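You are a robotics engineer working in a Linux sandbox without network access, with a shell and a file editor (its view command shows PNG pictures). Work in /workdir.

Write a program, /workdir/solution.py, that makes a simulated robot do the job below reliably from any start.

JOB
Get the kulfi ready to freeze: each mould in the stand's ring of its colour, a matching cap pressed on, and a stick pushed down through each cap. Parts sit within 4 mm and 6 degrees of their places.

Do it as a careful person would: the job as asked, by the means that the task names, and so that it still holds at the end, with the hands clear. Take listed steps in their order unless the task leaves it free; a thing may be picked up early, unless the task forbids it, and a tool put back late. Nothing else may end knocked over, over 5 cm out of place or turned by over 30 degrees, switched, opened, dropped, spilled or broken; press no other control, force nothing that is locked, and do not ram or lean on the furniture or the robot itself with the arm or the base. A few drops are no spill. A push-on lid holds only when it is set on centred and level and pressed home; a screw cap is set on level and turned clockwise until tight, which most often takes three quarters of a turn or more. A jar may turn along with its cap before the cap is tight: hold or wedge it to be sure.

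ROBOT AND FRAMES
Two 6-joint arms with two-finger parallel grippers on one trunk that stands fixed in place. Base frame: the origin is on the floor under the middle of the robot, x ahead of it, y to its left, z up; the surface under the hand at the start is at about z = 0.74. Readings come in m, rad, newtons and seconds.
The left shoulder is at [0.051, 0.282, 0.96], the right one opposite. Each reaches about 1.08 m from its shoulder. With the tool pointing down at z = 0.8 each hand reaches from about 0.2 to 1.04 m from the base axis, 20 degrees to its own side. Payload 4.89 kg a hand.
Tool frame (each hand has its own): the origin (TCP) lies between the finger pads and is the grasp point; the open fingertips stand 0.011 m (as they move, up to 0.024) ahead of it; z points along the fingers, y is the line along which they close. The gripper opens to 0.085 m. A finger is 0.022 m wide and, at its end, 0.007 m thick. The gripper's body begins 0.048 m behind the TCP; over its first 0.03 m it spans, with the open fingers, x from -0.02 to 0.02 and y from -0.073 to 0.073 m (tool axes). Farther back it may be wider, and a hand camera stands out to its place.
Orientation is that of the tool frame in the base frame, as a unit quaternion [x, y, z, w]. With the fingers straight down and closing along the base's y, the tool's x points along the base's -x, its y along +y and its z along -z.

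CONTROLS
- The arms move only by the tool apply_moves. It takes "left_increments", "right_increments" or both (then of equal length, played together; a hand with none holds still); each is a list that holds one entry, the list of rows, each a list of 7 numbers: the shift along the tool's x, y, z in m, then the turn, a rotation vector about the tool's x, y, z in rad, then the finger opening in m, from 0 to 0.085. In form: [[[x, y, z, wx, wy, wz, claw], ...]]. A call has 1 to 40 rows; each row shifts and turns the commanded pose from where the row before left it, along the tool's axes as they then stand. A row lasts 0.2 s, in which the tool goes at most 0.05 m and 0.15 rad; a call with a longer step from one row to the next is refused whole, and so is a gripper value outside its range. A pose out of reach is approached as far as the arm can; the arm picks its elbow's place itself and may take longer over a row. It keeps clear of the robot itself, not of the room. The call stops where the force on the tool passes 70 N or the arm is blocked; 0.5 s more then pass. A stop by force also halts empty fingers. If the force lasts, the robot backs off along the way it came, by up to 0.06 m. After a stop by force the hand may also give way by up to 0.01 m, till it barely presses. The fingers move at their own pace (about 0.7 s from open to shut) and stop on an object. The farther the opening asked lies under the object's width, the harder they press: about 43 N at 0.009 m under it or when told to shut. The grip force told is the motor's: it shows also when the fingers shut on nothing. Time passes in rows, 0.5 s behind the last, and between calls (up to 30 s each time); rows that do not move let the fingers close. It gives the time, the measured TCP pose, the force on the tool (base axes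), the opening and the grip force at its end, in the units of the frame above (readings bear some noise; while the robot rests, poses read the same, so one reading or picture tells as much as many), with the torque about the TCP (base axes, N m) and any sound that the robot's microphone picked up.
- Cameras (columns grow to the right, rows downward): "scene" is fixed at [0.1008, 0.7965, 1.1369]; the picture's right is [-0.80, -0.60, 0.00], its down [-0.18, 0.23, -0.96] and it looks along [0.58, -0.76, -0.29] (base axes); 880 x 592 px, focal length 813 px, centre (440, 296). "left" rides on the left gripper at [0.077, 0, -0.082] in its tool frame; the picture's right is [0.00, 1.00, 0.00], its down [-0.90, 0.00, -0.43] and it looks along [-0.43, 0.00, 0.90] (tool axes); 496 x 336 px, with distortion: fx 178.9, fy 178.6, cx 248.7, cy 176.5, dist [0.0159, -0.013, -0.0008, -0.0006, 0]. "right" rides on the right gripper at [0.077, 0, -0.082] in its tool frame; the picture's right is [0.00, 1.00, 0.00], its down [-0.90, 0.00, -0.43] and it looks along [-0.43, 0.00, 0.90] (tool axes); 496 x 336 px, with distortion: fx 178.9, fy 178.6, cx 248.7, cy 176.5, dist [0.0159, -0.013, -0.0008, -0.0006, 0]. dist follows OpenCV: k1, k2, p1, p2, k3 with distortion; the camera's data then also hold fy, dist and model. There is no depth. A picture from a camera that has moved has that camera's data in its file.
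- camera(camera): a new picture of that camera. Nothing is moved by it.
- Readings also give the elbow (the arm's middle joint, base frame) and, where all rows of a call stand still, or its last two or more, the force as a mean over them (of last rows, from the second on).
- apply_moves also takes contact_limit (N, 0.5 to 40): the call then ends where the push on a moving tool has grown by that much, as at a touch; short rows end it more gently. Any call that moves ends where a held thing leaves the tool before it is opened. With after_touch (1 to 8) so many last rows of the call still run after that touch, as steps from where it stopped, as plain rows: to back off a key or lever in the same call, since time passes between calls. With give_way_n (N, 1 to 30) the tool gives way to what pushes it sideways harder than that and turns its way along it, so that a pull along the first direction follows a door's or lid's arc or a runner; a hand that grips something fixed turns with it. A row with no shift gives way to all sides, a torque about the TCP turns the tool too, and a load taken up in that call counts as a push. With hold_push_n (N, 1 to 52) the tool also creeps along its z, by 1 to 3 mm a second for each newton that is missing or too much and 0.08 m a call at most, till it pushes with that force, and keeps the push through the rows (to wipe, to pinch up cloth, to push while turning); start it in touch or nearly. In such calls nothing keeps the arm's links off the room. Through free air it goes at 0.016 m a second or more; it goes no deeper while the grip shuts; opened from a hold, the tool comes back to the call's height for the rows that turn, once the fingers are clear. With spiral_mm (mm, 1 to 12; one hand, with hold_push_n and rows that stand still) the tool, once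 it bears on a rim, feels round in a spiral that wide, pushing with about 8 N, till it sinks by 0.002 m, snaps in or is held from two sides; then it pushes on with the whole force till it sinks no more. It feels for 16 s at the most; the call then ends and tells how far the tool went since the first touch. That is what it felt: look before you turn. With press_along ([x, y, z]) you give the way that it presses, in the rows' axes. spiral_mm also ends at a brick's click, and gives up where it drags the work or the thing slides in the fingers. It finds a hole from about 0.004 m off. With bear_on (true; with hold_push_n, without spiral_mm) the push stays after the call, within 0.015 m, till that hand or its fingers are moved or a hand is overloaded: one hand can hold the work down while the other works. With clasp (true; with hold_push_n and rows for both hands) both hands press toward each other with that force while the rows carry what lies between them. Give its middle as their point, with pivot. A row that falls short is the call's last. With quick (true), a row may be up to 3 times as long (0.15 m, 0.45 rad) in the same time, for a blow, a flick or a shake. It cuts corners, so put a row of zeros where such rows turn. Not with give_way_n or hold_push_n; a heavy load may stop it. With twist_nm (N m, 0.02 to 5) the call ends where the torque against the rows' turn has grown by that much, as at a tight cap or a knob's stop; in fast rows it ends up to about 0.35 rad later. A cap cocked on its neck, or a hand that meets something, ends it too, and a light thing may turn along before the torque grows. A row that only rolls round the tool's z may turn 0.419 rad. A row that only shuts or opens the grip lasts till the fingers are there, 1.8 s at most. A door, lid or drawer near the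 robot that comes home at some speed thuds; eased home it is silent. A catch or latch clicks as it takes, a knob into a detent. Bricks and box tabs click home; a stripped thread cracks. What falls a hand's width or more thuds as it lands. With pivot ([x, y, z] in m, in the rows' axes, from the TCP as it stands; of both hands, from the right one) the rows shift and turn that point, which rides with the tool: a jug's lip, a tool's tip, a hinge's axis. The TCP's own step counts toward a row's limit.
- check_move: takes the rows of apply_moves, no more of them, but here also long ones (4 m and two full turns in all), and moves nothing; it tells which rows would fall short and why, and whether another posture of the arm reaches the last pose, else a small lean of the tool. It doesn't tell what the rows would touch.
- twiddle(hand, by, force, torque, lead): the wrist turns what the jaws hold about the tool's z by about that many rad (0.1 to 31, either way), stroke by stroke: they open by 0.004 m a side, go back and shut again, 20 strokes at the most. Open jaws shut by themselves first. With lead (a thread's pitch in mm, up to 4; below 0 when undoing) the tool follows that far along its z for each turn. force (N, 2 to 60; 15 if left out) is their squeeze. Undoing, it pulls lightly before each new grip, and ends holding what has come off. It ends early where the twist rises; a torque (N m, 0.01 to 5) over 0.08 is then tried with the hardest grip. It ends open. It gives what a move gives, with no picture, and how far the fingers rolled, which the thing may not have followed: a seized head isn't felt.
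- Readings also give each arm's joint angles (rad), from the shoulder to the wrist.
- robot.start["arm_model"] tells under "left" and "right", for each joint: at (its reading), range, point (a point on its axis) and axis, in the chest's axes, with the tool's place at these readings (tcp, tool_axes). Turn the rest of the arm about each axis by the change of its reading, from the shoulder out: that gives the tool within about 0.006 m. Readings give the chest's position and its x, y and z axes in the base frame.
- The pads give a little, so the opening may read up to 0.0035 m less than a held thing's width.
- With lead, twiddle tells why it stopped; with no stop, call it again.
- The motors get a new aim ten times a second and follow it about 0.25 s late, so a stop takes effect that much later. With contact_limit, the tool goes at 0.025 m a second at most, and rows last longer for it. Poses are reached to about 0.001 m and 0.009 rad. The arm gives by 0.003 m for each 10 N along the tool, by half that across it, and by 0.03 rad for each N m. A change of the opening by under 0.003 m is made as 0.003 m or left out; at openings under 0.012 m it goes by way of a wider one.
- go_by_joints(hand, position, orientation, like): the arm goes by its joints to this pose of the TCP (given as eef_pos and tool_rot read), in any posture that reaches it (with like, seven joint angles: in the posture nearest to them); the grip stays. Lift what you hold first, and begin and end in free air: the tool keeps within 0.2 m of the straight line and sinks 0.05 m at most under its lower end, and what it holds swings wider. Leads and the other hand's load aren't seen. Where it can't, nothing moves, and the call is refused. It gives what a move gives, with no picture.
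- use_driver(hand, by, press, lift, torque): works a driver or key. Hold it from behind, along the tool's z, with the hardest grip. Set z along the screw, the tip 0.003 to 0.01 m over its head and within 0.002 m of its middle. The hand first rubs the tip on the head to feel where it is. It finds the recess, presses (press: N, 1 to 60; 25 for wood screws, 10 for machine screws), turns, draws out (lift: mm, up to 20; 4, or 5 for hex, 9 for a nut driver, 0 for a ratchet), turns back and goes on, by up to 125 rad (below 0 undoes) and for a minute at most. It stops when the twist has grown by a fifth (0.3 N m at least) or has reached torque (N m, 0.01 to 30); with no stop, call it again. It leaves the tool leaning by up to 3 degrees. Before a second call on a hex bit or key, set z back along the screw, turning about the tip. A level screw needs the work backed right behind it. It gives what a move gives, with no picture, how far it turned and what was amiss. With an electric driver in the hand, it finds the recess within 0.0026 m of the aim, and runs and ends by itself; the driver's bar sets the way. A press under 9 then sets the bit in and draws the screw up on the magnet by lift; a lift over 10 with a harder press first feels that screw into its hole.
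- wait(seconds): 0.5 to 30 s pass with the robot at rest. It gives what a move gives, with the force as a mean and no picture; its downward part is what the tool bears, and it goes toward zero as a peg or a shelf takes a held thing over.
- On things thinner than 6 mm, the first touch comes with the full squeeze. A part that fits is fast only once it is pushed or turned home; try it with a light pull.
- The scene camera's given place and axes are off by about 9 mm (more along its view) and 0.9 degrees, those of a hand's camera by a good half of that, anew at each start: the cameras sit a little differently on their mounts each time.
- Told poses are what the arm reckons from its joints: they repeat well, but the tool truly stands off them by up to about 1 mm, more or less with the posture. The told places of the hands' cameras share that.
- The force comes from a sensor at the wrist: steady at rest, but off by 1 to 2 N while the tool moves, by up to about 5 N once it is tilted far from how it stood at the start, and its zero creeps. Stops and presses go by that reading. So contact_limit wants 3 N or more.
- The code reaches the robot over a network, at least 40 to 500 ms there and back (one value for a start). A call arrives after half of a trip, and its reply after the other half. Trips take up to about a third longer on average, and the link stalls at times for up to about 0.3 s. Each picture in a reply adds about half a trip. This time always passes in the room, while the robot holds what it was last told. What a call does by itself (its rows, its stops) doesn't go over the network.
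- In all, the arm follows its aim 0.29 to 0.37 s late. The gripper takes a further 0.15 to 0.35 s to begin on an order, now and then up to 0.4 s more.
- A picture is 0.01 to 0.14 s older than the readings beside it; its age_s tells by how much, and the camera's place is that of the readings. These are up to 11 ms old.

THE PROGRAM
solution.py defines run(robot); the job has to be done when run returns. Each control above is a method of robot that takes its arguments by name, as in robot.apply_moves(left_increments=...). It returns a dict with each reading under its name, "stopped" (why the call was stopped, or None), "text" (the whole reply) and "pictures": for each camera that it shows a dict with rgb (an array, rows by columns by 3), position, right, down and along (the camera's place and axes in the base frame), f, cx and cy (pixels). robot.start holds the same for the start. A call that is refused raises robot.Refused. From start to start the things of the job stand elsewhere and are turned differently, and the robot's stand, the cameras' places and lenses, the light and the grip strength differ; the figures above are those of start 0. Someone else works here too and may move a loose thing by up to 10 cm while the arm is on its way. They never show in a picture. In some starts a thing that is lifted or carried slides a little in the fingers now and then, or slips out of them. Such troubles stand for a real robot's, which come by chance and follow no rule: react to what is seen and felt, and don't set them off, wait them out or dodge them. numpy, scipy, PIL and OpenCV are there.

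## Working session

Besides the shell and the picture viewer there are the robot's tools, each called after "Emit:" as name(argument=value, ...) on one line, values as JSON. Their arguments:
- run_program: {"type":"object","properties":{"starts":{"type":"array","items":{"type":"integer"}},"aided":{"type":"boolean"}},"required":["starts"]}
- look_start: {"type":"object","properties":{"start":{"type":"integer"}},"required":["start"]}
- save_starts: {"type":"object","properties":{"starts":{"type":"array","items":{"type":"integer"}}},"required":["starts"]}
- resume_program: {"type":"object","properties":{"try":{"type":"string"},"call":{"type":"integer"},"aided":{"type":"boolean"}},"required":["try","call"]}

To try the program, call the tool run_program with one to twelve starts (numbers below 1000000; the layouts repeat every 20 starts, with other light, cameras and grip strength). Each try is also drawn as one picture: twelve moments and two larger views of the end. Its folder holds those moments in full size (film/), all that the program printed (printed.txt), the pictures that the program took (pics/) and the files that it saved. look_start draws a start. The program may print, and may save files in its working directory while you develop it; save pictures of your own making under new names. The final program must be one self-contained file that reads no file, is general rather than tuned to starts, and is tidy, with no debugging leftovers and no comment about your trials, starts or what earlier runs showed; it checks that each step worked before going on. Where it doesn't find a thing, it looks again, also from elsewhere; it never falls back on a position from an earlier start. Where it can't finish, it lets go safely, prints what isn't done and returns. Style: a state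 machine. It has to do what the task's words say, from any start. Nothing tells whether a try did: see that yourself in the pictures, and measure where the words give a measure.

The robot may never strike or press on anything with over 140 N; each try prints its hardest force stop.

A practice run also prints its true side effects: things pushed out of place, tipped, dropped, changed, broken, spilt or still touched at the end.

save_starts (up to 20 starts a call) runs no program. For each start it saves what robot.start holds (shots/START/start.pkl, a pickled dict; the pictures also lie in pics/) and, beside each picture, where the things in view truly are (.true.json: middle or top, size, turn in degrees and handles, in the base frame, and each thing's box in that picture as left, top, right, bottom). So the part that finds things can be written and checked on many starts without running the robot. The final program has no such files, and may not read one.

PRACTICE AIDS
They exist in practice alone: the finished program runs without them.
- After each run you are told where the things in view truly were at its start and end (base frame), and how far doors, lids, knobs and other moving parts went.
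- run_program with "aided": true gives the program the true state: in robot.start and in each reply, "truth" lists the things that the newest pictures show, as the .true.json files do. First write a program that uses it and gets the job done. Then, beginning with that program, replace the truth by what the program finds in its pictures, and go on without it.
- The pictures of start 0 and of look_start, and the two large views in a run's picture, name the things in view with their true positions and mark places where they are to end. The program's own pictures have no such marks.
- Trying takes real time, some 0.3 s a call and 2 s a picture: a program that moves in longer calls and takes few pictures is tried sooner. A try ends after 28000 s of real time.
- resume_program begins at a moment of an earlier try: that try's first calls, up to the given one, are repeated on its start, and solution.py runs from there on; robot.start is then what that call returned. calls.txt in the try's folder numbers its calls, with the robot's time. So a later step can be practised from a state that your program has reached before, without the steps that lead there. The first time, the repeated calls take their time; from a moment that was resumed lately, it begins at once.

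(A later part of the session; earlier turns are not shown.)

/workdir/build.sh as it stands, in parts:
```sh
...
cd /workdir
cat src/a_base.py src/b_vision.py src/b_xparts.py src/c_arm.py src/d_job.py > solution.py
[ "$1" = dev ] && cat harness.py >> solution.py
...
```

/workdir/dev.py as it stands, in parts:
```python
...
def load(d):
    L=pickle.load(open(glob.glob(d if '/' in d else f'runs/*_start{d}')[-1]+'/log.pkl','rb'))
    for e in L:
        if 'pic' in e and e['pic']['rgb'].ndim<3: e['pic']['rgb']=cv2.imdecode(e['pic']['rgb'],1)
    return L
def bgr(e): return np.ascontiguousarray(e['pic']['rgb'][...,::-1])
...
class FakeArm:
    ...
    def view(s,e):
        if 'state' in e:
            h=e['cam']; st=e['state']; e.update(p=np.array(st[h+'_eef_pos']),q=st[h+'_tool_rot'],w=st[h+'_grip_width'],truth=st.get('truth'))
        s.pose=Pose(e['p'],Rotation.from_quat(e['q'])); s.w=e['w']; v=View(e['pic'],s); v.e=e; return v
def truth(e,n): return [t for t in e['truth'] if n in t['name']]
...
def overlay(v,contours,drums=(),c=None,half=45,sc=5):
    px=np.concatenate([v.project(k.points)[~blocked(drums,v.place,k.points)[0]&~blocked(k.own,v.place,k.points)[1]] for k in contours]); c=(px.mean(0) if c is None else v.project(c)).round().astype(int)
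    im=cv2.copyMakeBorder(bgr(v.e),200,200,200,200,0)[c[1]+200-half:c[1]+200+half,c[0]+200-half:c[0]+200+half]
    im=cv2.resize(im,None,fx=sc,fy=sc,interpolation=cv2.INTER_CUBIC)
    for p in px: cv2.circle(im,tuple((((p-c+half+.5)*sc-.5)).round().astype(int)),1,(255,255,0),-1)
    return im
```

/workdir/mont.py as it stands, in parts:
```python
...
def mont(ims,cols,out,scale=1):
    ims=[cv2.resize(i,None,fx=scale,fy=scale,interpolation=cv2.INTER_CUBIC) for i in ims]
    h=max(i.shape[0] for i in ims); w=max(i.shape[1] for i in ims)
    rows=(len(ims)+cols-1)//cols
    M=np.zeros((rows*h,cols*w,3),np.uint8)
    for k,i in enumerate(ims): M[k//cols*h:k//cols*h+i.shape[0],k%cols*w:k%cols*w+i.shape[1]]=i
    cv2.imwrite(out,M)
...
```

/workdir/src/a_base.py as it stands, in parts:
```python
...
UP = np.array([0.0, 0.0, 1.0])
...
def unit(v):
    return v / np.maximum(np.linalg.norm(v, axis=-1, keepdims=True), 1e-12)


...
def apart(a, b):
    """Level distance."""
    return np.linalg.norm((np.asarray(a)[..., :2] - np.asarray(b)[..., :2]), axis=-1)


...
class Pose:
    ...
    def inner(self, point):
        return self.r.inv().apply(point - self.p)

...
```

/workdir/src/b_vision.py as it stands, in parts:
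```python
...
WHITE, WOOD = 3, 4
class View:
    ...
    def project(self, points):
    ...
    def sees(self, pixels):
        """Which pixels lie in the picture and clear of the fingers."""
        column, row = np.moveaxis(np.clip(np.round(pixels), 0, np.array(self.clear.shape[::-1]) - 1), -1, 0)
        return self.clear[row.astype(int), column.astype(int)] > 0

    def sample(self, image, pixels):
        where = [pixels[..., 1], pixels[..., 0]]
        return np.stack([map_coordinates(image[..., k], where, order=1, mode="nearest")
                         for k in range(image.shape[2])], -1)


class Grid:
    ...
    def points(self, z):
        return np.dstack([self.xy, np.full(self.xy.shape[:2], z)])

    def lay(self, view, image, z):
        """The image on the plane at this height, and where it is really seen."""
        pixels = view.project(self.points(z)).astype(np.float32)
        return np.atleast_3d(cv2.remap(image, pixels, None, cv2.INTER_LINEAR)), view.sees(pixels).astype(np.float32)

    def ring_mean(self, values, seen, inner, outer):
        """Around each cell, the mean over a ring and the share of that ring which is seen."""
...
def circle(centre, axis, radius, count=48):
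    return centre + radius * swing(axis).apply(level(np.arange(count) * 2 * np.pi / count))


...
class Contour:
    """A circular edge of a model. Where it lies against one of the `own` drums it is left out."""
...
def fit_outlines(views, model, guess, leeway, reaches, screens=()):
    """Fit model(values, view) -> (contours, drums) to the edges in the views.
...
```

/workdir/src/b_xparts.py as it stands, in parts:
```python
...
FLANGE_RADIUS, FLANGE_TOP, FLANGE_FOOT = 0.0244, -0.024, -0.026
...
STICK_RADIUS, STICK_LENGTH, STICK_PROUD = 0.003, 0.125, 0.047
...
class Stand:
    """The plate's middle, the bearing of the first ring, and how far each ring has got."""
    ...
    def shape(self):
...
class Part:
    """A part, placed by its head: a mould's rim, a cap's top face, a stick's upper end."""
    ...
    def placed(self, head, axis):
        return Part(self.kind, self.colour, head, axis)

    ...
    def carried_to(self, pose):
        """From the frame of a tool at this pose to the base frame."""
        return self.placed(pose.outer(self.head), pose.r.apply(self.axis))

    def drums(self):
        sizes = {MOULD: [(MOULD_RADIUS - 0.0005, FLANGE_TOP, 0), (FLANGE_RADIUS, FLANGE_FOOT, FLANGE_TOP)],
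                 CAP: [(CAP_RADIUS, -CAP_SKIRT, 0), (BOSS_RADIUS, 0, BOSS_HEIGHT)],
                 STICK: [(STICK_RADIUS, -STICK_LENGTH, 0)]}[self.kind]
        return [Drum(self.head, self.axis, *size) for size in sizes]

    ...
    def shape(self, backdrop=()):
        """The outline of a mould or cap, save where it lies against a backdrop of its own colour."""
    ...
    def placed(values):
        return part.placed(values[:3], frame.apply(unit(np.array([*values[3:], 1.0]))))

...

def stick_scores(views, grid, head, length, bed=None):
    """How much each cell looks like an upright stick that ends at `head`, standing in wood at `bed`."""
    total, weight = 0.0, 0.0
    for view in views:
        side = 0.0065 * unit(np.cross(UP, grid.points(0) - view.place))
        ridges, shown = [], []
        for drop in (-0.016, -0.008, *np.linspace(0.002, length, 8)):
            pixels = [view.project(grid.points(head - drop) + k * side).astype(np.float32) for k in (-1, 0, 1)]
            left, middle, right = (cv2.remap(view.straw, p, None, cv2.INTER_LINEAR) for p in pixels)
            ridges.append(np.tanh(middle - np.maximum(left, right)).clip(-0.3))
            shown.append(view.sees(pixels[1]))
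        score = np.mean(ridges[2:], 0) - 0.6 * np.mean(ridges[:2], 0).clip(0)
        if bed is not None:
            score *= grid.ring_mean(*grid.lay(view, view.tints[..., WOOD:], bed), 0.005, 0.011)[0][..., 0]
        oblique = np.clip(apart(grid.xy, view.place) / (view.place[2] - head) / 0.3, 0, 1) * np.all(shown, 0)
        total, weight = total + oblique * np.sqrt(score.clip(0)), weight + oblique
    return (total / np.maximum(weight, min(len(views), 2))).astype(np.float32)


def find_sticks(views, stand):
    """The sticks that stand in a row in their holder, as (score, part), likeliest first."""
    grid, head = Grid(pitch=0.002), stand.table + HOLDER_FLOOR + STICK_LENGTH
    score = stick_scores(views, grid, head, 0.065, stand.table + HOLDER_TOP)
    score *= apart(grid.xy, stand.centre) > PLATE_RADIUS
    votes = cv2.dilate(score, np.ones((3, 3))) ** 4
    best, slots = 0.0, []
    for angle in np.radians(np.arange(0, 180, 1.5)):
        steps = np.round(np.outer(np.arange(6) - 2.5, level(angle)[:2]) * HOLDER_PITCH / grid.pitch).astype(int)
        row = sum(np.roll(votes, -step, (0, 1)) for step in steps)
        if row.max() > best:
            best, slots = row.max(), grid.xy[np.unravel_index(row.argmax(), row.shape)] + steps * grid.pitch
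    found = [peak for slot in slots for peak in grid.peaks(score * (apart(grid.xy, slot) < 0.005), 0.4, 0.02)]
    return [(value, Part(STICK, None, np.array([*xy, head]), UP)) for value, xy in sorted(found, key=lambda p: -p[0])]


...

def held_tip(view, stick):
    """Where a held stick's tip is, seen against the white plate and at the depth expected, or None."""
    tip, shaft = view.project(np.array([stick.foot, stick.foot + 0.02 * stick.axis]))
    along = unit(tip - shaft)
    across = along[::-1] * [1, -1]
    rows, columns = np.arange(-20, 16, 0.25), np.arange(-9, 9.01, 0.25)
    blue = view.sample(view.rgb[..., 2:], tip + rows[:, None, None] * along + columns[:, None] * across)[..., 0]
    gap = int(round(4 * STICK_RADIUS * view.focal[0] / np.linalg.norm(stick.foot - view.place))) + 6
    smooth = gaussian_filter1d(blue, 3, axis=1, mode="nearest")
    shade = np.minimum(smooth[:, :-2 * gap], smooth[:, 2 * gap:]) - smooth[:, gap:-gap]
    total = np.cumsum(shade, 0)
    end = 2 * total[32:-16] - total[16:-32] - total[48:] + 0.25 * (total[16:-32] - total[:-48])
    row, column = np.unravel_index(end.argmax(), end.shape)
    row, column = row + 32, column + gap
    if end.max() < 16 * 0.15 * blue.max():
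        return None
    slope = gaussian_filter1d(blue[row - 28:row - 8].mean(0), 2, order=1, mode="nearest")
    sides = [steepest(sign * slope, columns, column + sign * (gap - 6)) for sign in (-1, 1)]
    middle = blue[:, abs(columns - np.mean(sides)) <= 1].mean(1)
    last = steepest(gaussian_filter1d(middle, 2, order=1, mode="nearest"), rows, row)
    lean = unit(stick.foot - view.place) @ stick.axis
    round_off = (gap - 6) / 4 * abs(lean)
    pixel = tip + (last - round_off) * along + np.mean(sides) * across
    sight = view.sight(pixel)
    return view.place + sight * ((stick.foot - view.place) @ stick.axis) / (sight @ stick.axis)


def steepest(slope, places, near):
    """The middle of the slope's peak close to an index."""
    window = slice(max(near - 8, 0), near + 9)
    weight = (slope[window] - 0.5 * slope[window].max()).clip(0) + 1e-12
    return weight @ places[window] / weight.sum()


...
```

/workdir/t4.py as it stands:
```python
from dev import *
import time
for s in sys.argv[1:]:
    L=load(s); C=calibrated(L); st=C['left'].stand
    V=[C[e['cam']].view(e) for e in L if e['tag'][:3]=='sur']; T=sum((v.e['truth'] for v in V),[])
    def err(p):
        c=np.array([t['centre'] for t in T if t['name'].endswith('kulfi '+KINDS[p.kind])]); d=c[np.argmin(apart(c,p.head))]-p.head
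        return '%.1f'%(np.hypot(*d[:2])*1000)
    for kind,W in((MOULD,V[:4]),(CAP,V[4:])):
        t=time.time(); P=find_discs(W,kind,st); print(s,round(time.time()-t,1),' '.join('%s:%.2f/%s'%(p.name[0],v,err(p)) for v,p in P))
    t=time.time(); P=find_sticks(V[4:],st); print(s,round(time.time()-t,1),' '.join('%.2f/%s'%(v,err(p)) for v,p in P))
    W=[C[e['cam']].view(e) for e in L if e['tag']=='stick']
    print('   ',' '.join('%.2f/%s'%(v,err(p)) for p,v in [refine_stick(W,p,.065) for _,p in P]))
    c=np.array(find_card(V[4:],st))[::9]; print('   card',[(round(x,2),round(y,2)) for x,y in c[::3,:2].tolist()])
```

View /workdir/runs/010_start0/film.png

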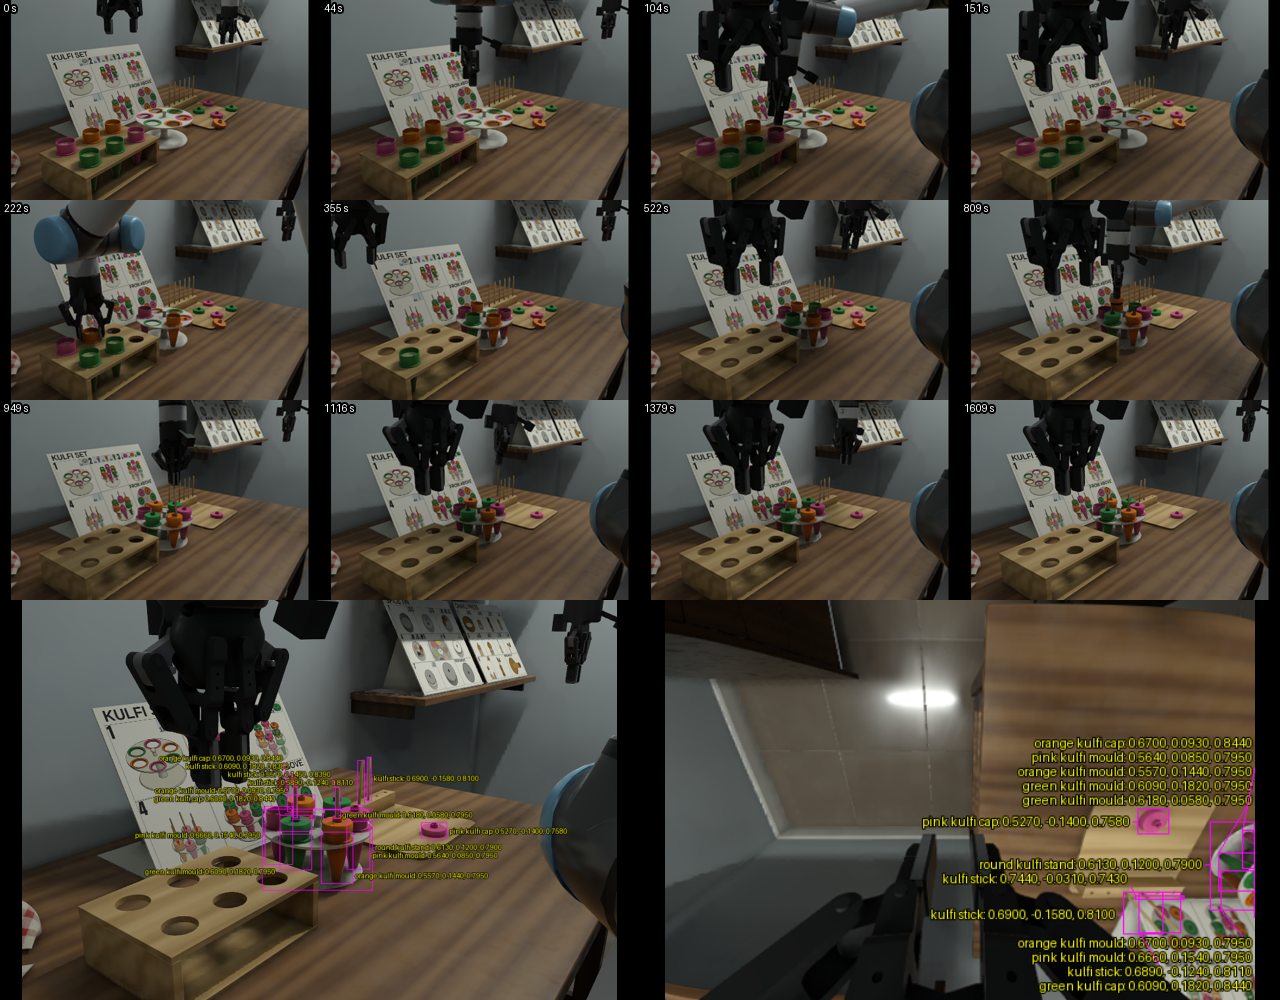

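```bash
cd /workdir; L=runs/010_start0/log.txt; grep -n "^CARRY\|measure_held\|held_tip\|^!!\|spiral\| send \|choose " $L | cut -c1-190 | sed -n 1,140p | grep -v "^[0-9]*:CARRY" ; ls -l --time-style=full-iso runs/008_start*/solution.py runs/008_start*/log.pkl | awk '{print $7,$9}' | cut -c1-8,19-
```

```text
36:    choose right pink mould ring 0 lean 0.17 None
54:    measure_held [-2.9 0.4 1.7] [13.8 0.0 98.2] w 0.0432 err [0.7 0.1 -1.1] ttilt 2
57:!! Setback('the part slipped out of the right hand')
77:    choose left orange mould ring 2 lean 0 None
95:    measure_held [-0.7 0.1 2.0] [-1.2 0.1 100.0] w 0.0428 err [2.2 -2.0 -3.1] ttilt 2
105:    choose left orange mould ring 5 lean 0 None
123:    measure_held [-0.9 0.5 1.4] [-1.4 0.5 99.4] w 0.0428 err [1.3 -1.1 -2.9] ttilt 2
133:    choose left pink mould ring 3 lean 0 None
151:    measure_held [-0.7 0.1 1.6] [-0.8 0.4 99.6] w 0.0436 err [-0.9 -1.0 -2.8] ttilt 2
161:    choose left green mould ring 1 lean 0 None
179:    measure_held [-0.4 0.2 0.4] [-1.0 0.1 98.4] w 0.0424 err [1.9 1.4 -1.5] ttilt 1
189:    choose left green mould ring 4 lean 0 None
203:!! Setback('the part slipped out of the left hand')
223:    choose left green mould ring 4 lean 0 None
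241:    measure_held [1.9 -0.0 1.8] [2.0 -0.2 99.8] w 0.042 err [-0.4 -0.5 -1.2] ttilt 0
321:    choose right green cap ring 1 lean 0 None
339:    measure_held [0.1 0.5 23.8] [0.2 0.5 36.3] w 0.0148 err [-0.6 -0.6 1.2] ttilt 4
343:    send None None [0.5787 0.1959 0.8725] [-0.1 -0.3 13.2]
344:    send snap None [0.5783 0.1963 0.8713] [-1.9 -0.2 17. ]
351:    choose right orange cap ring 2 lean 0 None
369:    measure_held [-0.5 0.5 23.8] [-0.3 0.4 36.3] w 0.0148 
373:!! Setback("the orange cap did not go over its mould's rim")
379:    measure_held [0.0 0.7 23.7] [0.5 0.6 36.1] w 0.0148 
383:    send None None [0.5253 0.1624 0.8714] [ 0.6 -0.1 14.5]
384:    send snap None [0.5251 0.1634 0.8707] [-0.7 -1.8 21.6]
391:    choose right green cap ring 4 lean 0 None
406:!! Setback('the part slipped out of the right hand')
425:    choose right pink cap ring 3 lean 0 None
443:    measure_held [0.2 0.2 23.9] [0.4 0.2 36.4] w 0.0148 
447:    send snap None [0.527  0.1017 0.8707] [-3.5 -2.8 14.5]
454:    choose right orange cap ring 5 lean 0 None
472:    measure_held [0.5 0.1 23.7] [0.7 -0.0 36.2] w 0.014 err [-0.6 -0.7 0.4] ttilt 0
476:    send None None [0.6342 0.1042 0.8717] [-2.4 -2.  16.5]
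477:    send snap None [0.6344 0.1041 0.8706] [-3.6 -3.5 21.8]
484:    choose right green cap ring 4 lean 0 None
502:    measure_held [0.5 -0.5 24.1] [0.6 -0.5 36.6] w 0.014 
506:    send None None [0.5819 0.0732 0.8724] [-0.4  0.2 14.4]
507:    send None None [0.5823 0.0734 0.8722] [-1.5 -1.  22.1]
508:    send snap None [0.5824 0.0731 0.8706] [-2.6 -2.3 26. ]
527:    choose left stick ring 2 lean 0 None
544:    held_tip d [-4.7 0.0 -0.0]
545:    measure_held [0.7 -0.0 -9.2] [-4.9 0.0 115.6] w 0.006 err [1.3 -0.6 -0.1] ttilt 0
550:!! Setback('the stick did not go down through the cap')
555:    held_tip d [-7.2 0.2 -0.3]
556:    measure_held [1.6 -0.0 -8.9] [-12.1 0.2 115.3] w 0.006 err [3.2 -2.0 -0.4] ttilt 0
561:    spiral [0.5287 0.1608 0.9589] [3.2 2.8 7.8] 1.569, -0.675]|right_elbow: [-0.0591, -0.3161, 1.355]|left joints allow a turn about the tool's z of: [2.793, -3.142]|the left tool went s
563:!! Setback('the stick did not go down through the cap')
570:    held_tip d [-3.8 -0.5 -0.4]
571:    measure_held [2.1 0.0 -8.8] [-15.9 -0.3 114.9] w 0.006 err [9.2 -5.2 -1.3] ttilt 8
576:!! Setback('the stick did not go down through the cap')
584:    held_tip d [-6.5 0.3 -0.9]
585:    measure_held [3.0 -0.0 -8.4] [-22.4 0.0 114.0] w 0.006 err [12.2 -6.5 -1.4] ttilt 11
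590:!! Setback('the stick did not go down through the cap')
598:    held_tip d [-5.6 -0.1 -1.2]
599:    measure_held [3.7 0.0 -8.1] [-28.0 -0.1 112.8] w 0.006 err [15.5 -8.5 -0.4] ttilt 11
605:!! Setback('the stick did not go down through the cap')
611:    choose left stick ring 1 lean 0 None
617:!! Setback('the stick is not where it was seen')
635:    choose right stick ring 3 lean 0 None
652:    held_tip d [4.4 0.2 -0.0]
653:    measure_held [-0.1 -0.0 -8.9] [5.1 0.2 116.0] w 0.006 err [-0.4 -1.0 11.5] ttilt 1
659:!! Setback('the stick did not go down through the cap')
664:    held_tip d [2.0 0.3 -0.1]
665:    measure_held [-0.4 -0.1 -8.9] [7.2 0.4 115.9] w 0.006 err [-0.8 -0.3 12.0] ttilt 1
671:!! Setback('the stick did not go down through the cap')
676:    held_tip d [3.4 -0.0 -0.2]
677:    measure_held [-0.8 -0.1 -8.8] [10.6 0.4 115.7] w 0.006 err [-0.6 -0.4 11.9] ttilt 3
683:!! Setback('the stick did not go down through the cap')
688:    held_tip d [2.8 0.1 -0.3]
689:    measure_held [-1.2 -0.1 -8.7] [13.4 0.6 115.4] w 0.006 err [-0.1 -0.8 11.8] ttilt 5
695:!! Setback('the stick did not go down through the cap')
700:    held_tip d [2.8 -0.1 -0.3]
701:    measure_held [-1.6 -0.1 -8.6] [16.3 0.4 115.1] w 0.006 err [-0.3 -0.5 11.7] ttilt 7
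707:!! Setback('the stick did not go down through the cap')
713:    choose right stick ring 4 lean 0 None
719:!! Setback('the stick is not where it was seen')
737:    choose right stick ring 1 lean 0 None
743:!! Setback('the stick is not where it was seen')
761:    choose right stick ring 1 lean 0 None
767:!! Setback('the stick is not where it was seen')
785:    choose right stick ring 1 lean 0 None
802:    held_tip d [2.2 0.3 0.0]
803:    measure_held [0.2 -0.0 -9.5] [2.4 0.3 115.4] w 0.006 err [-1.2 -0.4 0.5] ttilt 0
814:    choose right stick ring 3 lean 0 None
820:!! Setback('the stick is not where it was seen')
838:    choose right stick ring 2 lean 0 None
844:!! Setback('the stick is not where it was seen')
862:    choose right stick ring 2 lean 0 None
879:    held_tip d [3.7 -0.2 0.0]
880:    measure_held [-0.8 0.0 -9.4] [3.3 -0.2 115.6] w 0.006 err [1.3 2.1 -0.2] ttilt 1
01:10:34 runs/008_start0/log.pkl
01:01:42 runs/008_start0/solution.py
01:11:16 runs/008_start10/log.pkl
01:01:58 runs/008_start10/solution.py
01:11:12 runs/008_start20/log.pkl
01:02:00 runs/008_start20/solution.py
01:12:12 runs/008_start3/log.pkl
01:02:00 runs/008_start3/solution.py
01:10:07 runs/008_start4/log.pkl
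01:01:42 runs/008_start4/solution.py
01:12:18 runs/008_start6/log.pkl
01:02:00 runs/008_start6/solution.py
01:11:01 runs/008_start7/log.pkl
01:01:42 runs/008_start7/solution.py
01:12:19 runs/008_start9/log.pkl
01:01:41 runs/008_start9/solution.py
```

```bash
cd /workdir; cat >> dev.py <<'E'
def rv(e):
    A=FakeArm(); A.mount=e['mount']; A.balance=e['balance']; v=A.view(e); v.stand=Stand(*e['stand'])
    v.held=e['held'] and Part(*e['held']).carried_to(v.tool); v.part=e['part'] and Part(*e['part']); v.loose=[Part(*p) for p in e['loose']]; return v
def crop(v,c,half=40,sc=5,pts=()):
    c=np.round(v.project(c)).astype(int)
    im=cv2.copyMakeBorder(bgr(v.e),300,300,300,300,0)[c[1]+300-half:c[1]+300+half,c[0]+300-half:c[0]+300+half]
    im=cv2.resize(im,None,fx=sc,fy=sc,interpolation=cv2.INTER_CUBIC)
    for p,col in pts:
        for q in np.atleast_2d(v.project(p)): cv2.circle(im,tuple((((q-c+half+.5)*sc-.5)).round().astype(int)),2,col,-1)
    return im
E
cat mont.py; sed -n '540,566p;650,660p;803,813p' runs/010_start0/log.txt | cut -c1-150; cat > t6.py <<'E'
from dev import *
L=load('runs/010_start0'); I=[i for i,e in enumerate(L) if e['tag']=='carry' and e['held'][0]==2]; print(I)
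ims=[]
for i in [I[k] for k in (0,1,2,5,6,10,11,8)]:
    v=rv(L[i]); t=held_tip(v,v.held)
    ims.append(crop(v,v.held.foot,36,4,[(v.held.foot,(255,0,0)),(t,(0,0,255))]))
cv2.imwrite('pics/a.png',np.vstack([np.hstack(ims[:4]),np.hstack(ims[4:])]))
E
python3 t6.py
```

```text
import sys,cv2,numpy as np
def mont(ims,cols,out,scale=1):
    ims=[cv2.resize(i,None,fx=scale,fy=scale,interpolation=cv2.INTER_CUBIC) for i in ims]
    h=max(i.shape[0] for i in ims); w=max(i.shape[1] for i in ims)
    rows=(len(ims)+cols-1)//cols
    M=np.zeros((rows*h,cols*w,3),np.uint8)
    for k,i in enumerate(ims): M[k//cols*h:k//cols*h+i.shape[0],k%cols*w:k%cols*w+i.shape[1]]=i
    cv2.imwrite(out,M)
if __name__=='__main__':
    out,cols,sc=sys.argv[1],int(sys.argv[2]),float(sys.argv[3])
    ims=[]
    for f in sys.argv[4:]:
        i=cv2.imread(f); cv2.putText(i,f.split('/')[-1][:-4],(4,14),0,0.45,(0,255,255),1); ims.append(i)
    mont(ims,cols,out,sc)
    grip 0 0.006 41
CARRY t 915.9 call 514
  look 162 left [0.5567 0.1471 1.0021]
    fit_stand sup 0.67/225 [0.5797 0.1348 0.8182] d [-0.2 0.2 0.0] -0.1
    held_tip d [-4.7 0.0 -0.0]
    measure_held [0.7 -0.0 -9.2] [-4.9 0.0 115.6] w 0.006 err [1.3 -0.6 -0.1] ttilt 0
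    fit_part 1 orange cap sup 0.64/45 [0.5242 0.1637 0.8467] d [-1.0 -0.5 -0.0] tilt 0.1 
PUSH_STICK t 921.1 call 517
    trimmed [0.3 0.0 0.0]
    feel True [0.5241 0.1638 0.9695] left [-0.7 0.2 87.3] F [1.3 0.3 0.4]
!! Setback('the stick did not go down through the cap')
RECOVER t 924.6 call 519
CARRY t 925.9 call 520
  look 163 left [0.5509 0.1504 1.0018]
    fit_stand sup 0.66/214 [0.5797 0.1347 0.8182] d [-0.0 -0.0 0.0] -0.1
    held_tip d [-7.2 0.2 -0.3]
    measure_held [1.6 -0.0 -8.9] [-12.1 0.2 115.3] w 0.006 err [3.2 -2.0 -0.4] ttilt 0
    fit_part 1 orange cap sup 0.70/46 [0.5242 0.1638 0.8467] d [-1.0 -0.5 -0.0] tilt 0.2 
PUSH_STICK t 927.3 call 522
    trimmed [0.1 0.0 0.0]
    feel True [0.5249 0.163  0.9617] left [0.0 -0.5 79.3] F [1.7 0.1 0.8]
    spiral [0.5287 0.1608 0.9589] [3.2 2.8 7.8] 1.569, -0.675]|right_elbow: [-0.0591, -0.3161, 1.355]|left joints allow a turn about the tool's z of: 
    feel True [0.5279 0.1605 0.9587] left [-0.8 -0.3 76.3] F [2.3 0.2 1. ]
!! Setback('the stick did not go down through the cap')
RECOVER t 949.7 call 526
CARRY t 951.1 call 527
  look 164 left [0.5411 0.1551 1.0019]
  look 184 right [0.5956 0.1012 1.002 ]
    fit_stand sup 0.85/201 [0.6126 0.1191 0.8183] d [-0.7 -0.8 0.0] -0.3
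    held_tip d [4.4 0.2 -0.0]
    measure_held [-0.1 -0.0 -8.9] [5.1 0.2 116.0] w 0.006 err [-0.4 -1.0 11.5] ttilt 1
    fit_part 1 pink cap sup 0.61/46 [0.5624 0.0836 0.8468] d [0.7 -0.1 -0.0] tilt 0.2 
PUSH_STICK t 1079 call 601
    trimmed [-0.2 0.4 0.0]
    feel True [0.5635 0.0833 0.9042] left [1.1 -0.9 21.6] F [-0.3  0.1  1.8]
    feel True [0.564  0.0837 0.9042] left [1.6 -0.4 21.6] F [-0.2  0.2  2.1]
!! Setback('the stick did not go down through the cap')
RECOVER t 1088 call 604
    measure_held [0.2 -0.0 -9.5] [2.4 0.3 115.4] w 0.006 err [-1.2 -0.4 0.5] ttilt 0
    fit_part 1 green cap sup 0.70/37 [0.6068 0.1801 0.8469] d [-0.7 -0.8 -0.0] tilt 0.2 err [-1.2 -0.9 0.4] ttilt 0
PUSH_STICK t 1315 call 739
    trimmed [0.4 0.3 0.0]
    feel True [0.6084 0.1816 0.8918] left [1.0 0.9 9.7] F [ 0.2 -0.1  1.9]
    grip 0.02 0.02 0.1
CHECK t 1328 call 743
  look 226 right [0.6441 0.1523 0.9499]
    fit_stand sup 0.78/227 [0.6132 0.1193 0.8184] d [0.4 0.1 -0.0] 0.0
    refine_stick 1 0.91 [0.5986 0.1739 0.9017] d [-9.3 -7.1 0.0] err [-10.4 -8.1 1.2] ttilt 0
CHOOSE t 1329 call 745
[162, 163, 164, 165, 166, 167, 168, 169, 184, 185, 186, 187, 188, 225, 252]
```

View /workdir/pics/a.png

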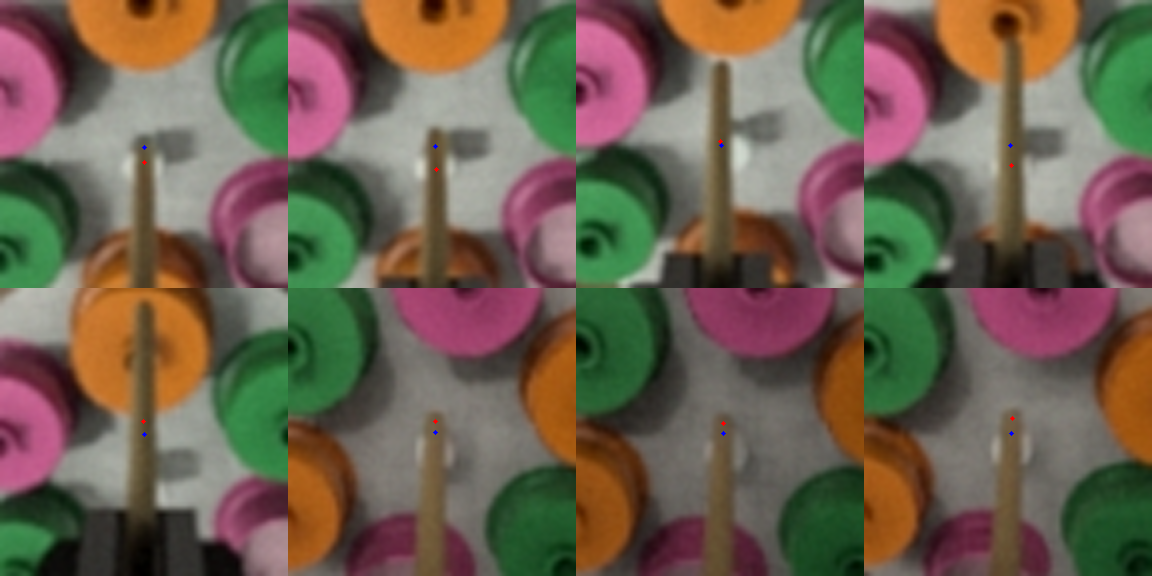

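```bash
cd /workdir; L=runs/010_start0/log.txt; grep "find_sticks\|refine_stick\|is not where" $L | cut -c1-130 | head -48; cat > t6.py <<'E'
from dev import *
L=load('runs/010_start0'); I=[i for i,e in enumerate(L) if e['tag']=='examine' and e['part'][0]==2]; print(I)
ims=[]
for i in I[:2]+I[3:5]+I[8:12]:
    v=rv(L[i]); p=v.part
    ims.append(crop(v,p.head-.03*UP,72,2,[(p.head-np.array([0,.03,.065,.095])[:,None]*UP,(255,0,0))]))
cv2.imwrite('pics/a.png',np.vstack([np.hstack(ims[:4]),np.hstack(ims[4:])]))
for i in (183,184): print([ (t['centre'],t['tilt']) for t in truth(L[i],'kulfi stick')],L[i]['p'])
E
python3 t6.py
```

```text
    find_sticks  0.58 0.52 0.48 0.44
    find_sticks  0.67 0.63 0.56 0.47 0.46
    find_sticks  0.64 0.62 0.56 0.48 0.43
    find_sticks  0.65 0.63 0.60 0.49 0.43
    find_sticks  0.65 0.57 0.54 0.51 0.50 0.50
    find_sticks  0.69 0.48 0.47 0.46 0.46 0.42
    find_sticks  0.64 0.63 0.57 0.49 0.44 0.44
    find_sticks  0.59 0.47 0.45 0.42 0.42
    find_sticks  0.71 0.61 0.54 0.48 0.47 0.44
    find_sticks  0.61 0.48 0.43 0.42 0.42
    refine_stick 2 0.74 [ 0.6899 -0.0855  0.8731] d [-0.1 0.5 0.0] err [-0.1 0.5 0.6] ttilt 0
    refine_stick 1 0.72 [ 0.6896 -0.0847  0.8731] d [-0.3 0.8 0.0] err [-0.4 1.3 0.6] ttilt 0
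    refine_stick 3 0.70 [ 0.69   -0.0852  0.8731] d [0.0 0.3 0.0] err [-0.0 0.8 0.6] ttilt 0
    refine_stick 1 0.62 [ 0.6896 -0.0815  0.8731] d [-0.4 3.7 0.0] err [-0.4 4.5 0.6] ttilt 0
    refine_stick 2 0.16 [ 0.6832 -0.0714  0.9015] d [-6.8 11.0 0.0] 
    refine_stick 1 0.35 [ 0.6829 -0.0695  0.9015] d [-0.3 2.0 0.0] 
!! Setback('the stick is not where it was seen')
    find_sticks  0.63 0.54 0.45 0.41
    refine_stick 2 0.71 [ 0.691  -0.0504  0.8732] d [1.0 -2.4 0.0] err [1.0 -0.4 0.7] ttilt 0
    refine_stick 1 0.66 [ 0.694  -0.0499  0.8732] d [2.9 0.5 0.0] err [4.0 0.1 0.7] ttilt 0
    refine_stick 3 0.71 [ 0.6912 -0.0504  0.8732] d [0.1 -0.0 0.0] err [1.2 -0.4 0.7] ttilt 0
    refine_stick 1 0.81 [ 0.6988 -0.0474  0.8732] d [7.7 3.0 0.0] err [8.8 2.6 0.7] ttilt 0
    refine_stick 2 0.36 [ 0.6998 -0.0492  0.9156] d [6.0 0.1 0.0] 
    refine_stick 1 0.57 [ 0.7061 -0.0472  0.9156] d [6.3 2.0 0.0] 
!! Setback('the stick is not where it was seen')
    find_sticks  0.48 0.44
    refine_stick 2 0.57 [ 0.6899 -0.23    0.8734] d [-0.1 2.0 0.0] err [-0.1 0.0 0.9] ttilt 0
    refine_stick 1 0.35 [ 0.6929 -0.2234  0.8734] d [3.0 6.6 0.0] err [2.9 6.6 0.9] ttilt 0
!! Setback('the stick is not where it was seen')
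    find_sticks  0.64 0.45
    refine_stick 2 0.57 [ 0.6909 -0.23    0.8734] d [0.9 0.0 0.0] err [0.9 0.0 0.9] ttilt 0
    refine_stick 1 0.40 [ 0.691  -0.2343  0.8734] d [0.1 -4.3 0.0] err [1.0 -4.3 0.9] ttilt 0
!! Setback('the stick is not where it was seen')
    find_sticks  0.62 0.46 0.44
    refine_stick 2 0.66 [ 0.6904 -0.23    0.8734] d [0.4 -0.0 0.0] err [0.4 -0.0 0.9] ttilt 0
    refine_stick 1 0.54 [ 0.69   -0.2307  0.8734] d [-0.3 -0.7 0.0] err [0.0 -0.7 0.9] ttilt 0
    refine_stick 3 0.62 [ 0.69   -0.2304  0.8734] d [-0.4 -0.3 0.0] err [-0.0 -0.4 0.9] ttilt 0
    refine_stick 1 0.55 [ 0.69   -0.2311  0.8734] d [-0.0 -0.8 0.0] err [-0.0 -1.1 0.9] ttilt 0
    refine_stick 1 0.91 [0.5986 0.1739 0.9017] d [-9.3 -7.1 0.0] err [-10.4 -8.1 1.2] ttilt 0
    refine_stick 2 0.38 [ 0.6939 -0.1568  0.8734] d [5.9 -4.8 0.0] err [3.9 1.2 0.9] ttilt 0
    refine_stick 1 0.32 [ 0.6823 -0.1451  0.8734] d [-11.6 11.7 0.0] err [-7.7 12.9 0.9] ttilt 0
!! Setback('the stick is not where it was seen')
    find_sticks  0.58 0.48
    refine_stick 2 0.49 [ 0.6931 -0.193   0.8733] d [3.1 1.0 0.0] err [3.1 1.0 0.8] ttilt 0
    refine_stick 1 0.38 [ 0.6933 -0.1979  0.8733] d [0.2 -4.9 0.0] err [3.3 -3.9 0.8] ttilt 0
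!! Setback('the stick is not where it was seen')
    find_sticks  0.48
    refine_stick 2 0.46 [ 0.6928 -0.1936  0.8733] d [2.8 0.4 0.0] err [2.8 0.4 0.8] ttilt 0
[159, 160, 161, 170, 171, 181, 182, 183, 189, 190, 200, 201, 211, 212, 222, 223, 224, 227, 228, 238, 239, 249, 250, 251]
[([0.69, -0.05, 0.81], 0), ([0.73, -0.094, 0.743], 90), ([0.689, -0.124, 0.811], 3), ([0.69, -0.158, 0.81], 0), ([0.69, -0.194, 0.81], 0), ([0.69, -0.23, 0.81], 0)] [ 0.6905 -0.0505  0.9093]
[([0.594, 0.101, 0.937], 1), ([0.73, -0.094, 0.743], 90), ([0.689, -0.124, 0.811], 3), ([0.69, -0.158, 0.81], 0), ([0.69, -0.194, 0.81], 0), ([0.69, -0.23, 0.81], 0)] [0.5956 0.1012 1.002 ]
```

View /workdir/pics/a.png

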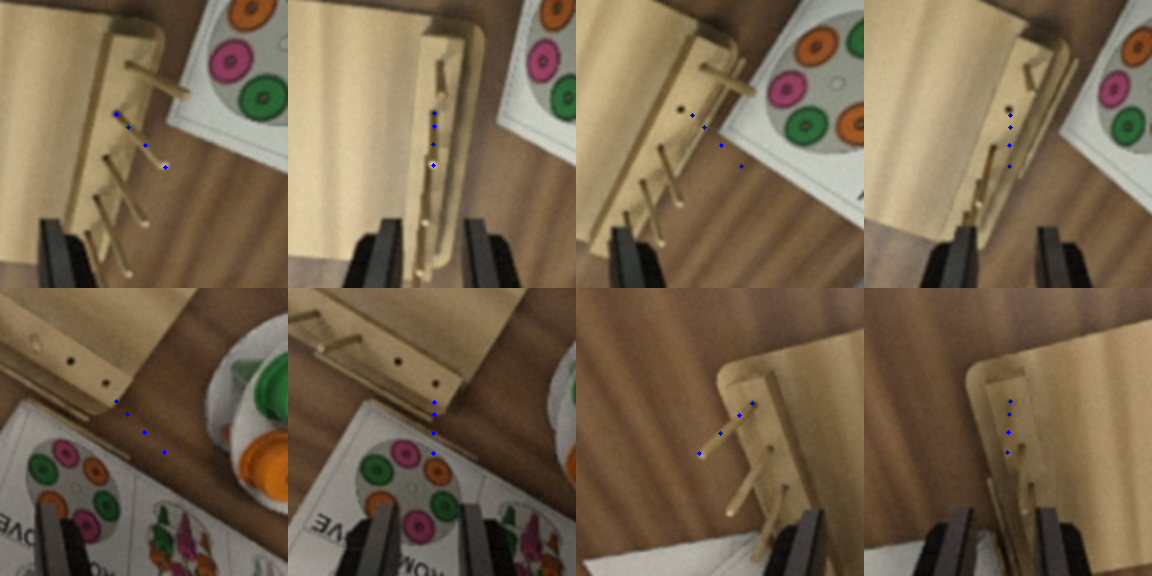

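```bash
cd /workdir; cat > t7.py <<'E'
from dev import *
L=load('runs/010_start0')
V=[rv(e) for e in L if e['tag']=='examine' and e['part'][0]==0]
for g in range(0,len(V),3):
    W=V[g:g+3]; p=W[0].part; p=p.placed(np.array([*p.head[:2],0.844]),UP)
    def model(x,v):
        h=np.array([x[0],x[1],0.844]); d=p.placed(h,UP).drums()
        return [Contour(circle(h+z*UP,UP,r),p.colour,d) for z,r in((0,.022+x[2]),(FLANGE_TOP,FLANGE_RADIUS+x[3]),(FLANGE_FOOT,FLANGE_RADIUS+x[4]))],d
    f=fit_outlines(W,model,[*p.head[:2],0,0,0],np.array([.004,.004,.002,.002,.002]),(4,3,2,1.5))
    t=min(truth(W[0].e,'mould'),key=lambda t:apart(t['centre'],p.head))
    print(W[0].e['cam'],p.name,(f.values-[*t['centre'][:2],0,0,0])*1000,round(f.support,2))
ims=[]
for v in V[:3]+V[6:9]:
    p=v.part; t=min(truth(v.e,'mould'),key=lambda t:apart(t['centre'],p.head)); p=p.placed(np.array([*t['centre'][:2],.844]),UP)
    ims.append(overlay(v,*p.shape(),half=42,sc=4))
cv2.imwrite('pics/a.png',np.vstack([np.hstack(ims[:3]),np.hstack(ims[3:])]))
E
python3 t7.py
```

```text
right pink mould [ 0.2216 -0.1639  0.      0.0507 -0.0265] 0.84
left orange mould [-1.0503  1.093  -1.5188 -0.6008 -0.6902] 0.0
left orange mould [0.1585 0.2516 0.     0.     0.041 ] 0.94
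left pink mould [-1.7461  0.6737 -1.1847 -0.4104  0.    ] 0.72
left green mould [-0.9094  0.9184 -1.5016 -0.6127 -0.7321] 0.0
left green mould [-0.7029  0.3216  0.     -0.0971  0.0128] 0.91
left green mould [-0.0867  0.068   0.     -0.1301  0.068 ] 0.85
```

View /workdir/pics/a.png

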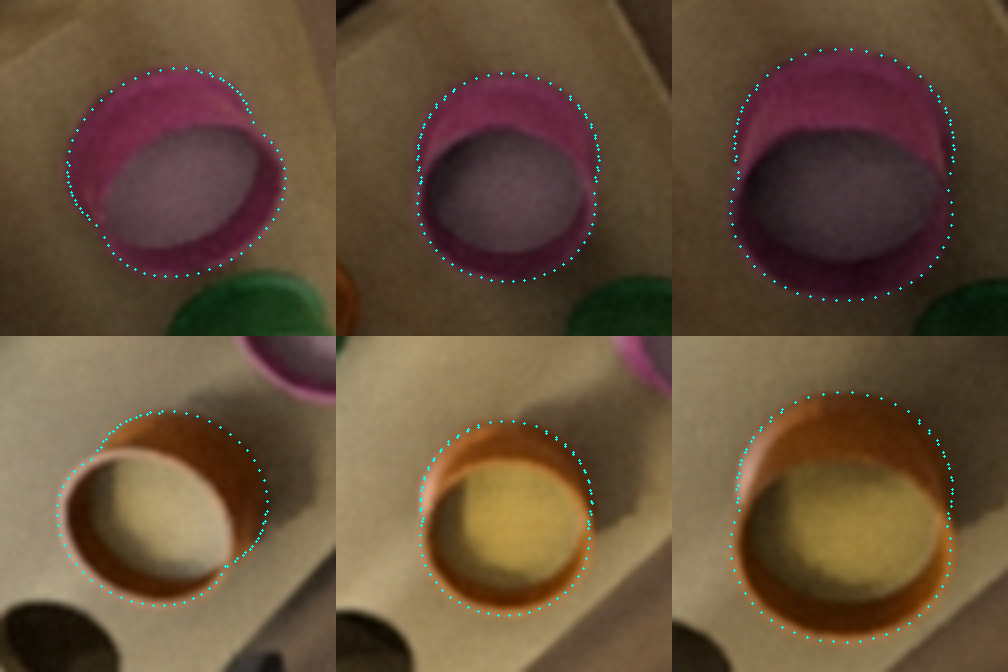

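```bash
cd /workdir; python3 - <<'E'
p='src/b_xparts.py'; s=open(p).read()
a=s.index("def stick_scores"); b=s.index("def find_sticks")
s=s[:a]+'''def stick_scores(views, grid, head, length, bed=None):
    """How much each cell looks, in its two best views, like an upright stick ending at `head` (in wood at `bed`)."""
    scores = []
    for view in views:
        side = 0.0065 * unit(np.cross(UP, grid.points(0) - view.place))
        ridges, shown = [], []
        for drop in (-0.016, -0.008, *np.linspace(0.002, length, 8)):
            pixels = [view.project(grid.points(head - drop) + k * side).astype(np.float32) for k in (-1, 0, 1)]
            left, middle, right = (cv2.remap(view.straw, p, None, cv2.INTER_LINEAR) for p in pixels)
            ridges.append(np.tanh(middle - np.maximum(left, right)).clip(-0.3))
            shown.append(view.sees(pixels[1]))
        score = np.mean(ridges[2:], 0) - 0.6 * np.mean(ridges[:2], 0).clip(0)
        if bed is not None:
            score *= grid.ring_mean(*grid.lay(view, view.tints[..., WOOD:], bed), 0.005, 0.011)[0][..., 0]
        oblique = np.clip(apart(grid.xy, view.place) / (view.place[2] - head) / 0.25, 0, 1) * np.all(shown, 0)
        scores.append(oblique * np.sqrt(score.clip(0)))
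    return np.sqrt(np.sort(scores, 0)[-2:].prod(0) ** (2 / min(len(views), 2))).astype(np.float32)


'''+s[b:]
s=s.replace("return np.sqrt(np.sort(scores, 0)[-2:].prod(0) ** (2 / min(len(views), 2))).astype(np.float32)","return (np.sort(scores, 0)[-2:].prod(0) ** (1 / min(len(views), 2))).astype(np.float32)")
a=s.index("def held_tip"); b=s.index("def steepest")
s=s[:a]+'''def held_tip(view, stick):
    """Where a held stick's tip is, seen against the white plate and at the depth expected, or None."""
    tip, shaft = view.project(np.array([stick.foot, stick.foot + 0.02 * stick.axis]))
    along = unit(tip - shaft)
    across = along[::-1] * [1, -1]
    rows, columns = np.arange(-24, 20, 0.25), np.arange(-9, 9.01, 0.25)
    patch = view.sample(view.rgb, tip + rows[:, None, None] * along + columns[:, None] * across)
    yellow = patch @ [0.0, 1.0, -1.0] / np.median(patch)
    radius = STICK_RADIUS * view.focal[0] / np.linalg.norm(stick.foot - view.place)
    half = int(round(4 * radius))
    gap = half + 8
    smooth = gaussian_filter1d(yellow, 3, axis=1, mode="nearest")
    ridge = (smooth[:, gap:-gap] - np.maximum(smooth[:, :-2 * gap], smooth[:, 2 * gap:])).clip(0)
    total = np.cumsum(ridge, 0) / 20
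    end = 2 * total[20:-20] - total[:-40] - total[40:]
    row, column = np.add(np.unravel_index(end.argmax(), end.shape), (20, gap))
    if end.max() < 0.07:
        return None
    slope = gaussian_filter1d(yellow[max(row - 28, 0):row - 8].mean(0), 2, order=1, mode="nearest")
    middle = np.mean([steepest(-sign * slope, columns, column + sign * half) for sign in (-1, 1)])
    profile = yellow[:, abs(columns - middle) <= 1.3].mean(1)
    last = steepest(-gaussian_filter1d(profile, 3, order=1, mode="nearest"), rows, row)
    overhang = radius * abs(unit(stick.foot - view.place) @ stick.axis)
    sight = view.sight(tip + (last - overhang) * along + middle * across)
    return view.place + sight * ((stick.foot - view.place) @ stick.axis) / (sight @ stick.axis)


'''+s[b:]
open(p,'w').write(s)
E
cat > t6.py <<'E'
from dev import *
L=load('runs/010_start0'); I=[i for i,e in enumerate(L) if e['tag']=='carry' and e['held'][0]==2]
ims=[]
for i in I:
    v=rv(L[i]); t=held_tip(v,v.held); T=min(truth(L[i],'kulfi stick'),key=lambda t:np.linalg.norm(np.array(t['centre'])-v.tool.p))
    print(i,None if t is None else v.tool.inner(t)*1000,'true centre',v.tool.inner(np.array(T['centre']))*1000,T['tilt'])
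    ims.append(crop(v,v.held.foot,24,5,[(v.held.foot,(255,0,0))]+([] if t is None else [(t,(0,0,255))])))
mont(ims,5,'pics/a.png')
E
python3 t6.py; python3 t4.py 105 111 116 | grep -v card | grep -v ':'
```

```text
162 [ -2.4429  -0.0495 115.6529] true centre [-0.6724 -0.0703 53.0966] 0
163 [ -3.225    0.6451 115.7234] true centre [-1.4632  0.2587 52.7921] 0
164 None true centre [ 3.2825 -0.1782 51.8963] 8
165 None true centre [ 3.6481  0.0768 51.6929] 8
166 [-13.0008   0.0476 115.3265] true centre [ 5.2427  0.7249 52.2131] 11
167 [ -3.6652  -0.5432 116.685 ] true centre [ 4.1353 -0.0769 51.4271] 11
168 [-21.818   -1.1187 114.0759] true centre [ 5.3229  0.0277 52.1103] 11
169 [ -8.4315  -0.6828 116.8483] true centre [ 5.5811  0.0856 52.0214] 11
184 [  4.449   -0.0525 115.9567] true centre [ 1.5211  0.3903 65.001 ] 1
185 [  7.4202  -0.011  115.86  ] true centre [ 2.6462 -0.1356 65.4932] 1
186 [ 10.1625   0.1039 115.6905] true centre [ 4.1804 -0.1062 65.2963] 3
187 [ 12.5792   0.2728 115.4818] true centre [ 5.5421  0.7531 65.1789] 5
188 [ 16.5799  -0.0006 115.0342] true centre [ 6.8645  0.3487 64.8702] 7
225 [ -0.8695  -0.1168 115.435 ] true centre [ 0.2164 -0.5214 53.3994] 0
252 [  2.9175  -0.8474 115.5534] true centre [ 3.6672 -0.5431 52.8986] 1
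105 2.4 0.79/0.0 0.77/0.0 0.77/2.8 0.76/2.0 0.74/0.0 0.67/0.0
    0.79/2.6 0.72/9.7 0.96/0.4 0.77/4.0 0.76/3.8 0.66/15.0
111 2.6 0.78/4.5 0.77/2.8 0.76/2.8 0.73/2.0 0.73/2.0 0.71/0.0
    0.92/1.1 0.65/2.0 0.72/1.7 0.63/2.4 0.80/1.1 0.61/1.9
116 3.0 0.80/2.0 0.79/2.0 0.79/2.0 0.74/2.0 0.72/4.0 0.72/2.8
    0.81/1.8 0.80/1.2 0.87/1.6 0.79/2.4 0.95/1.2 0.79/2.9
```

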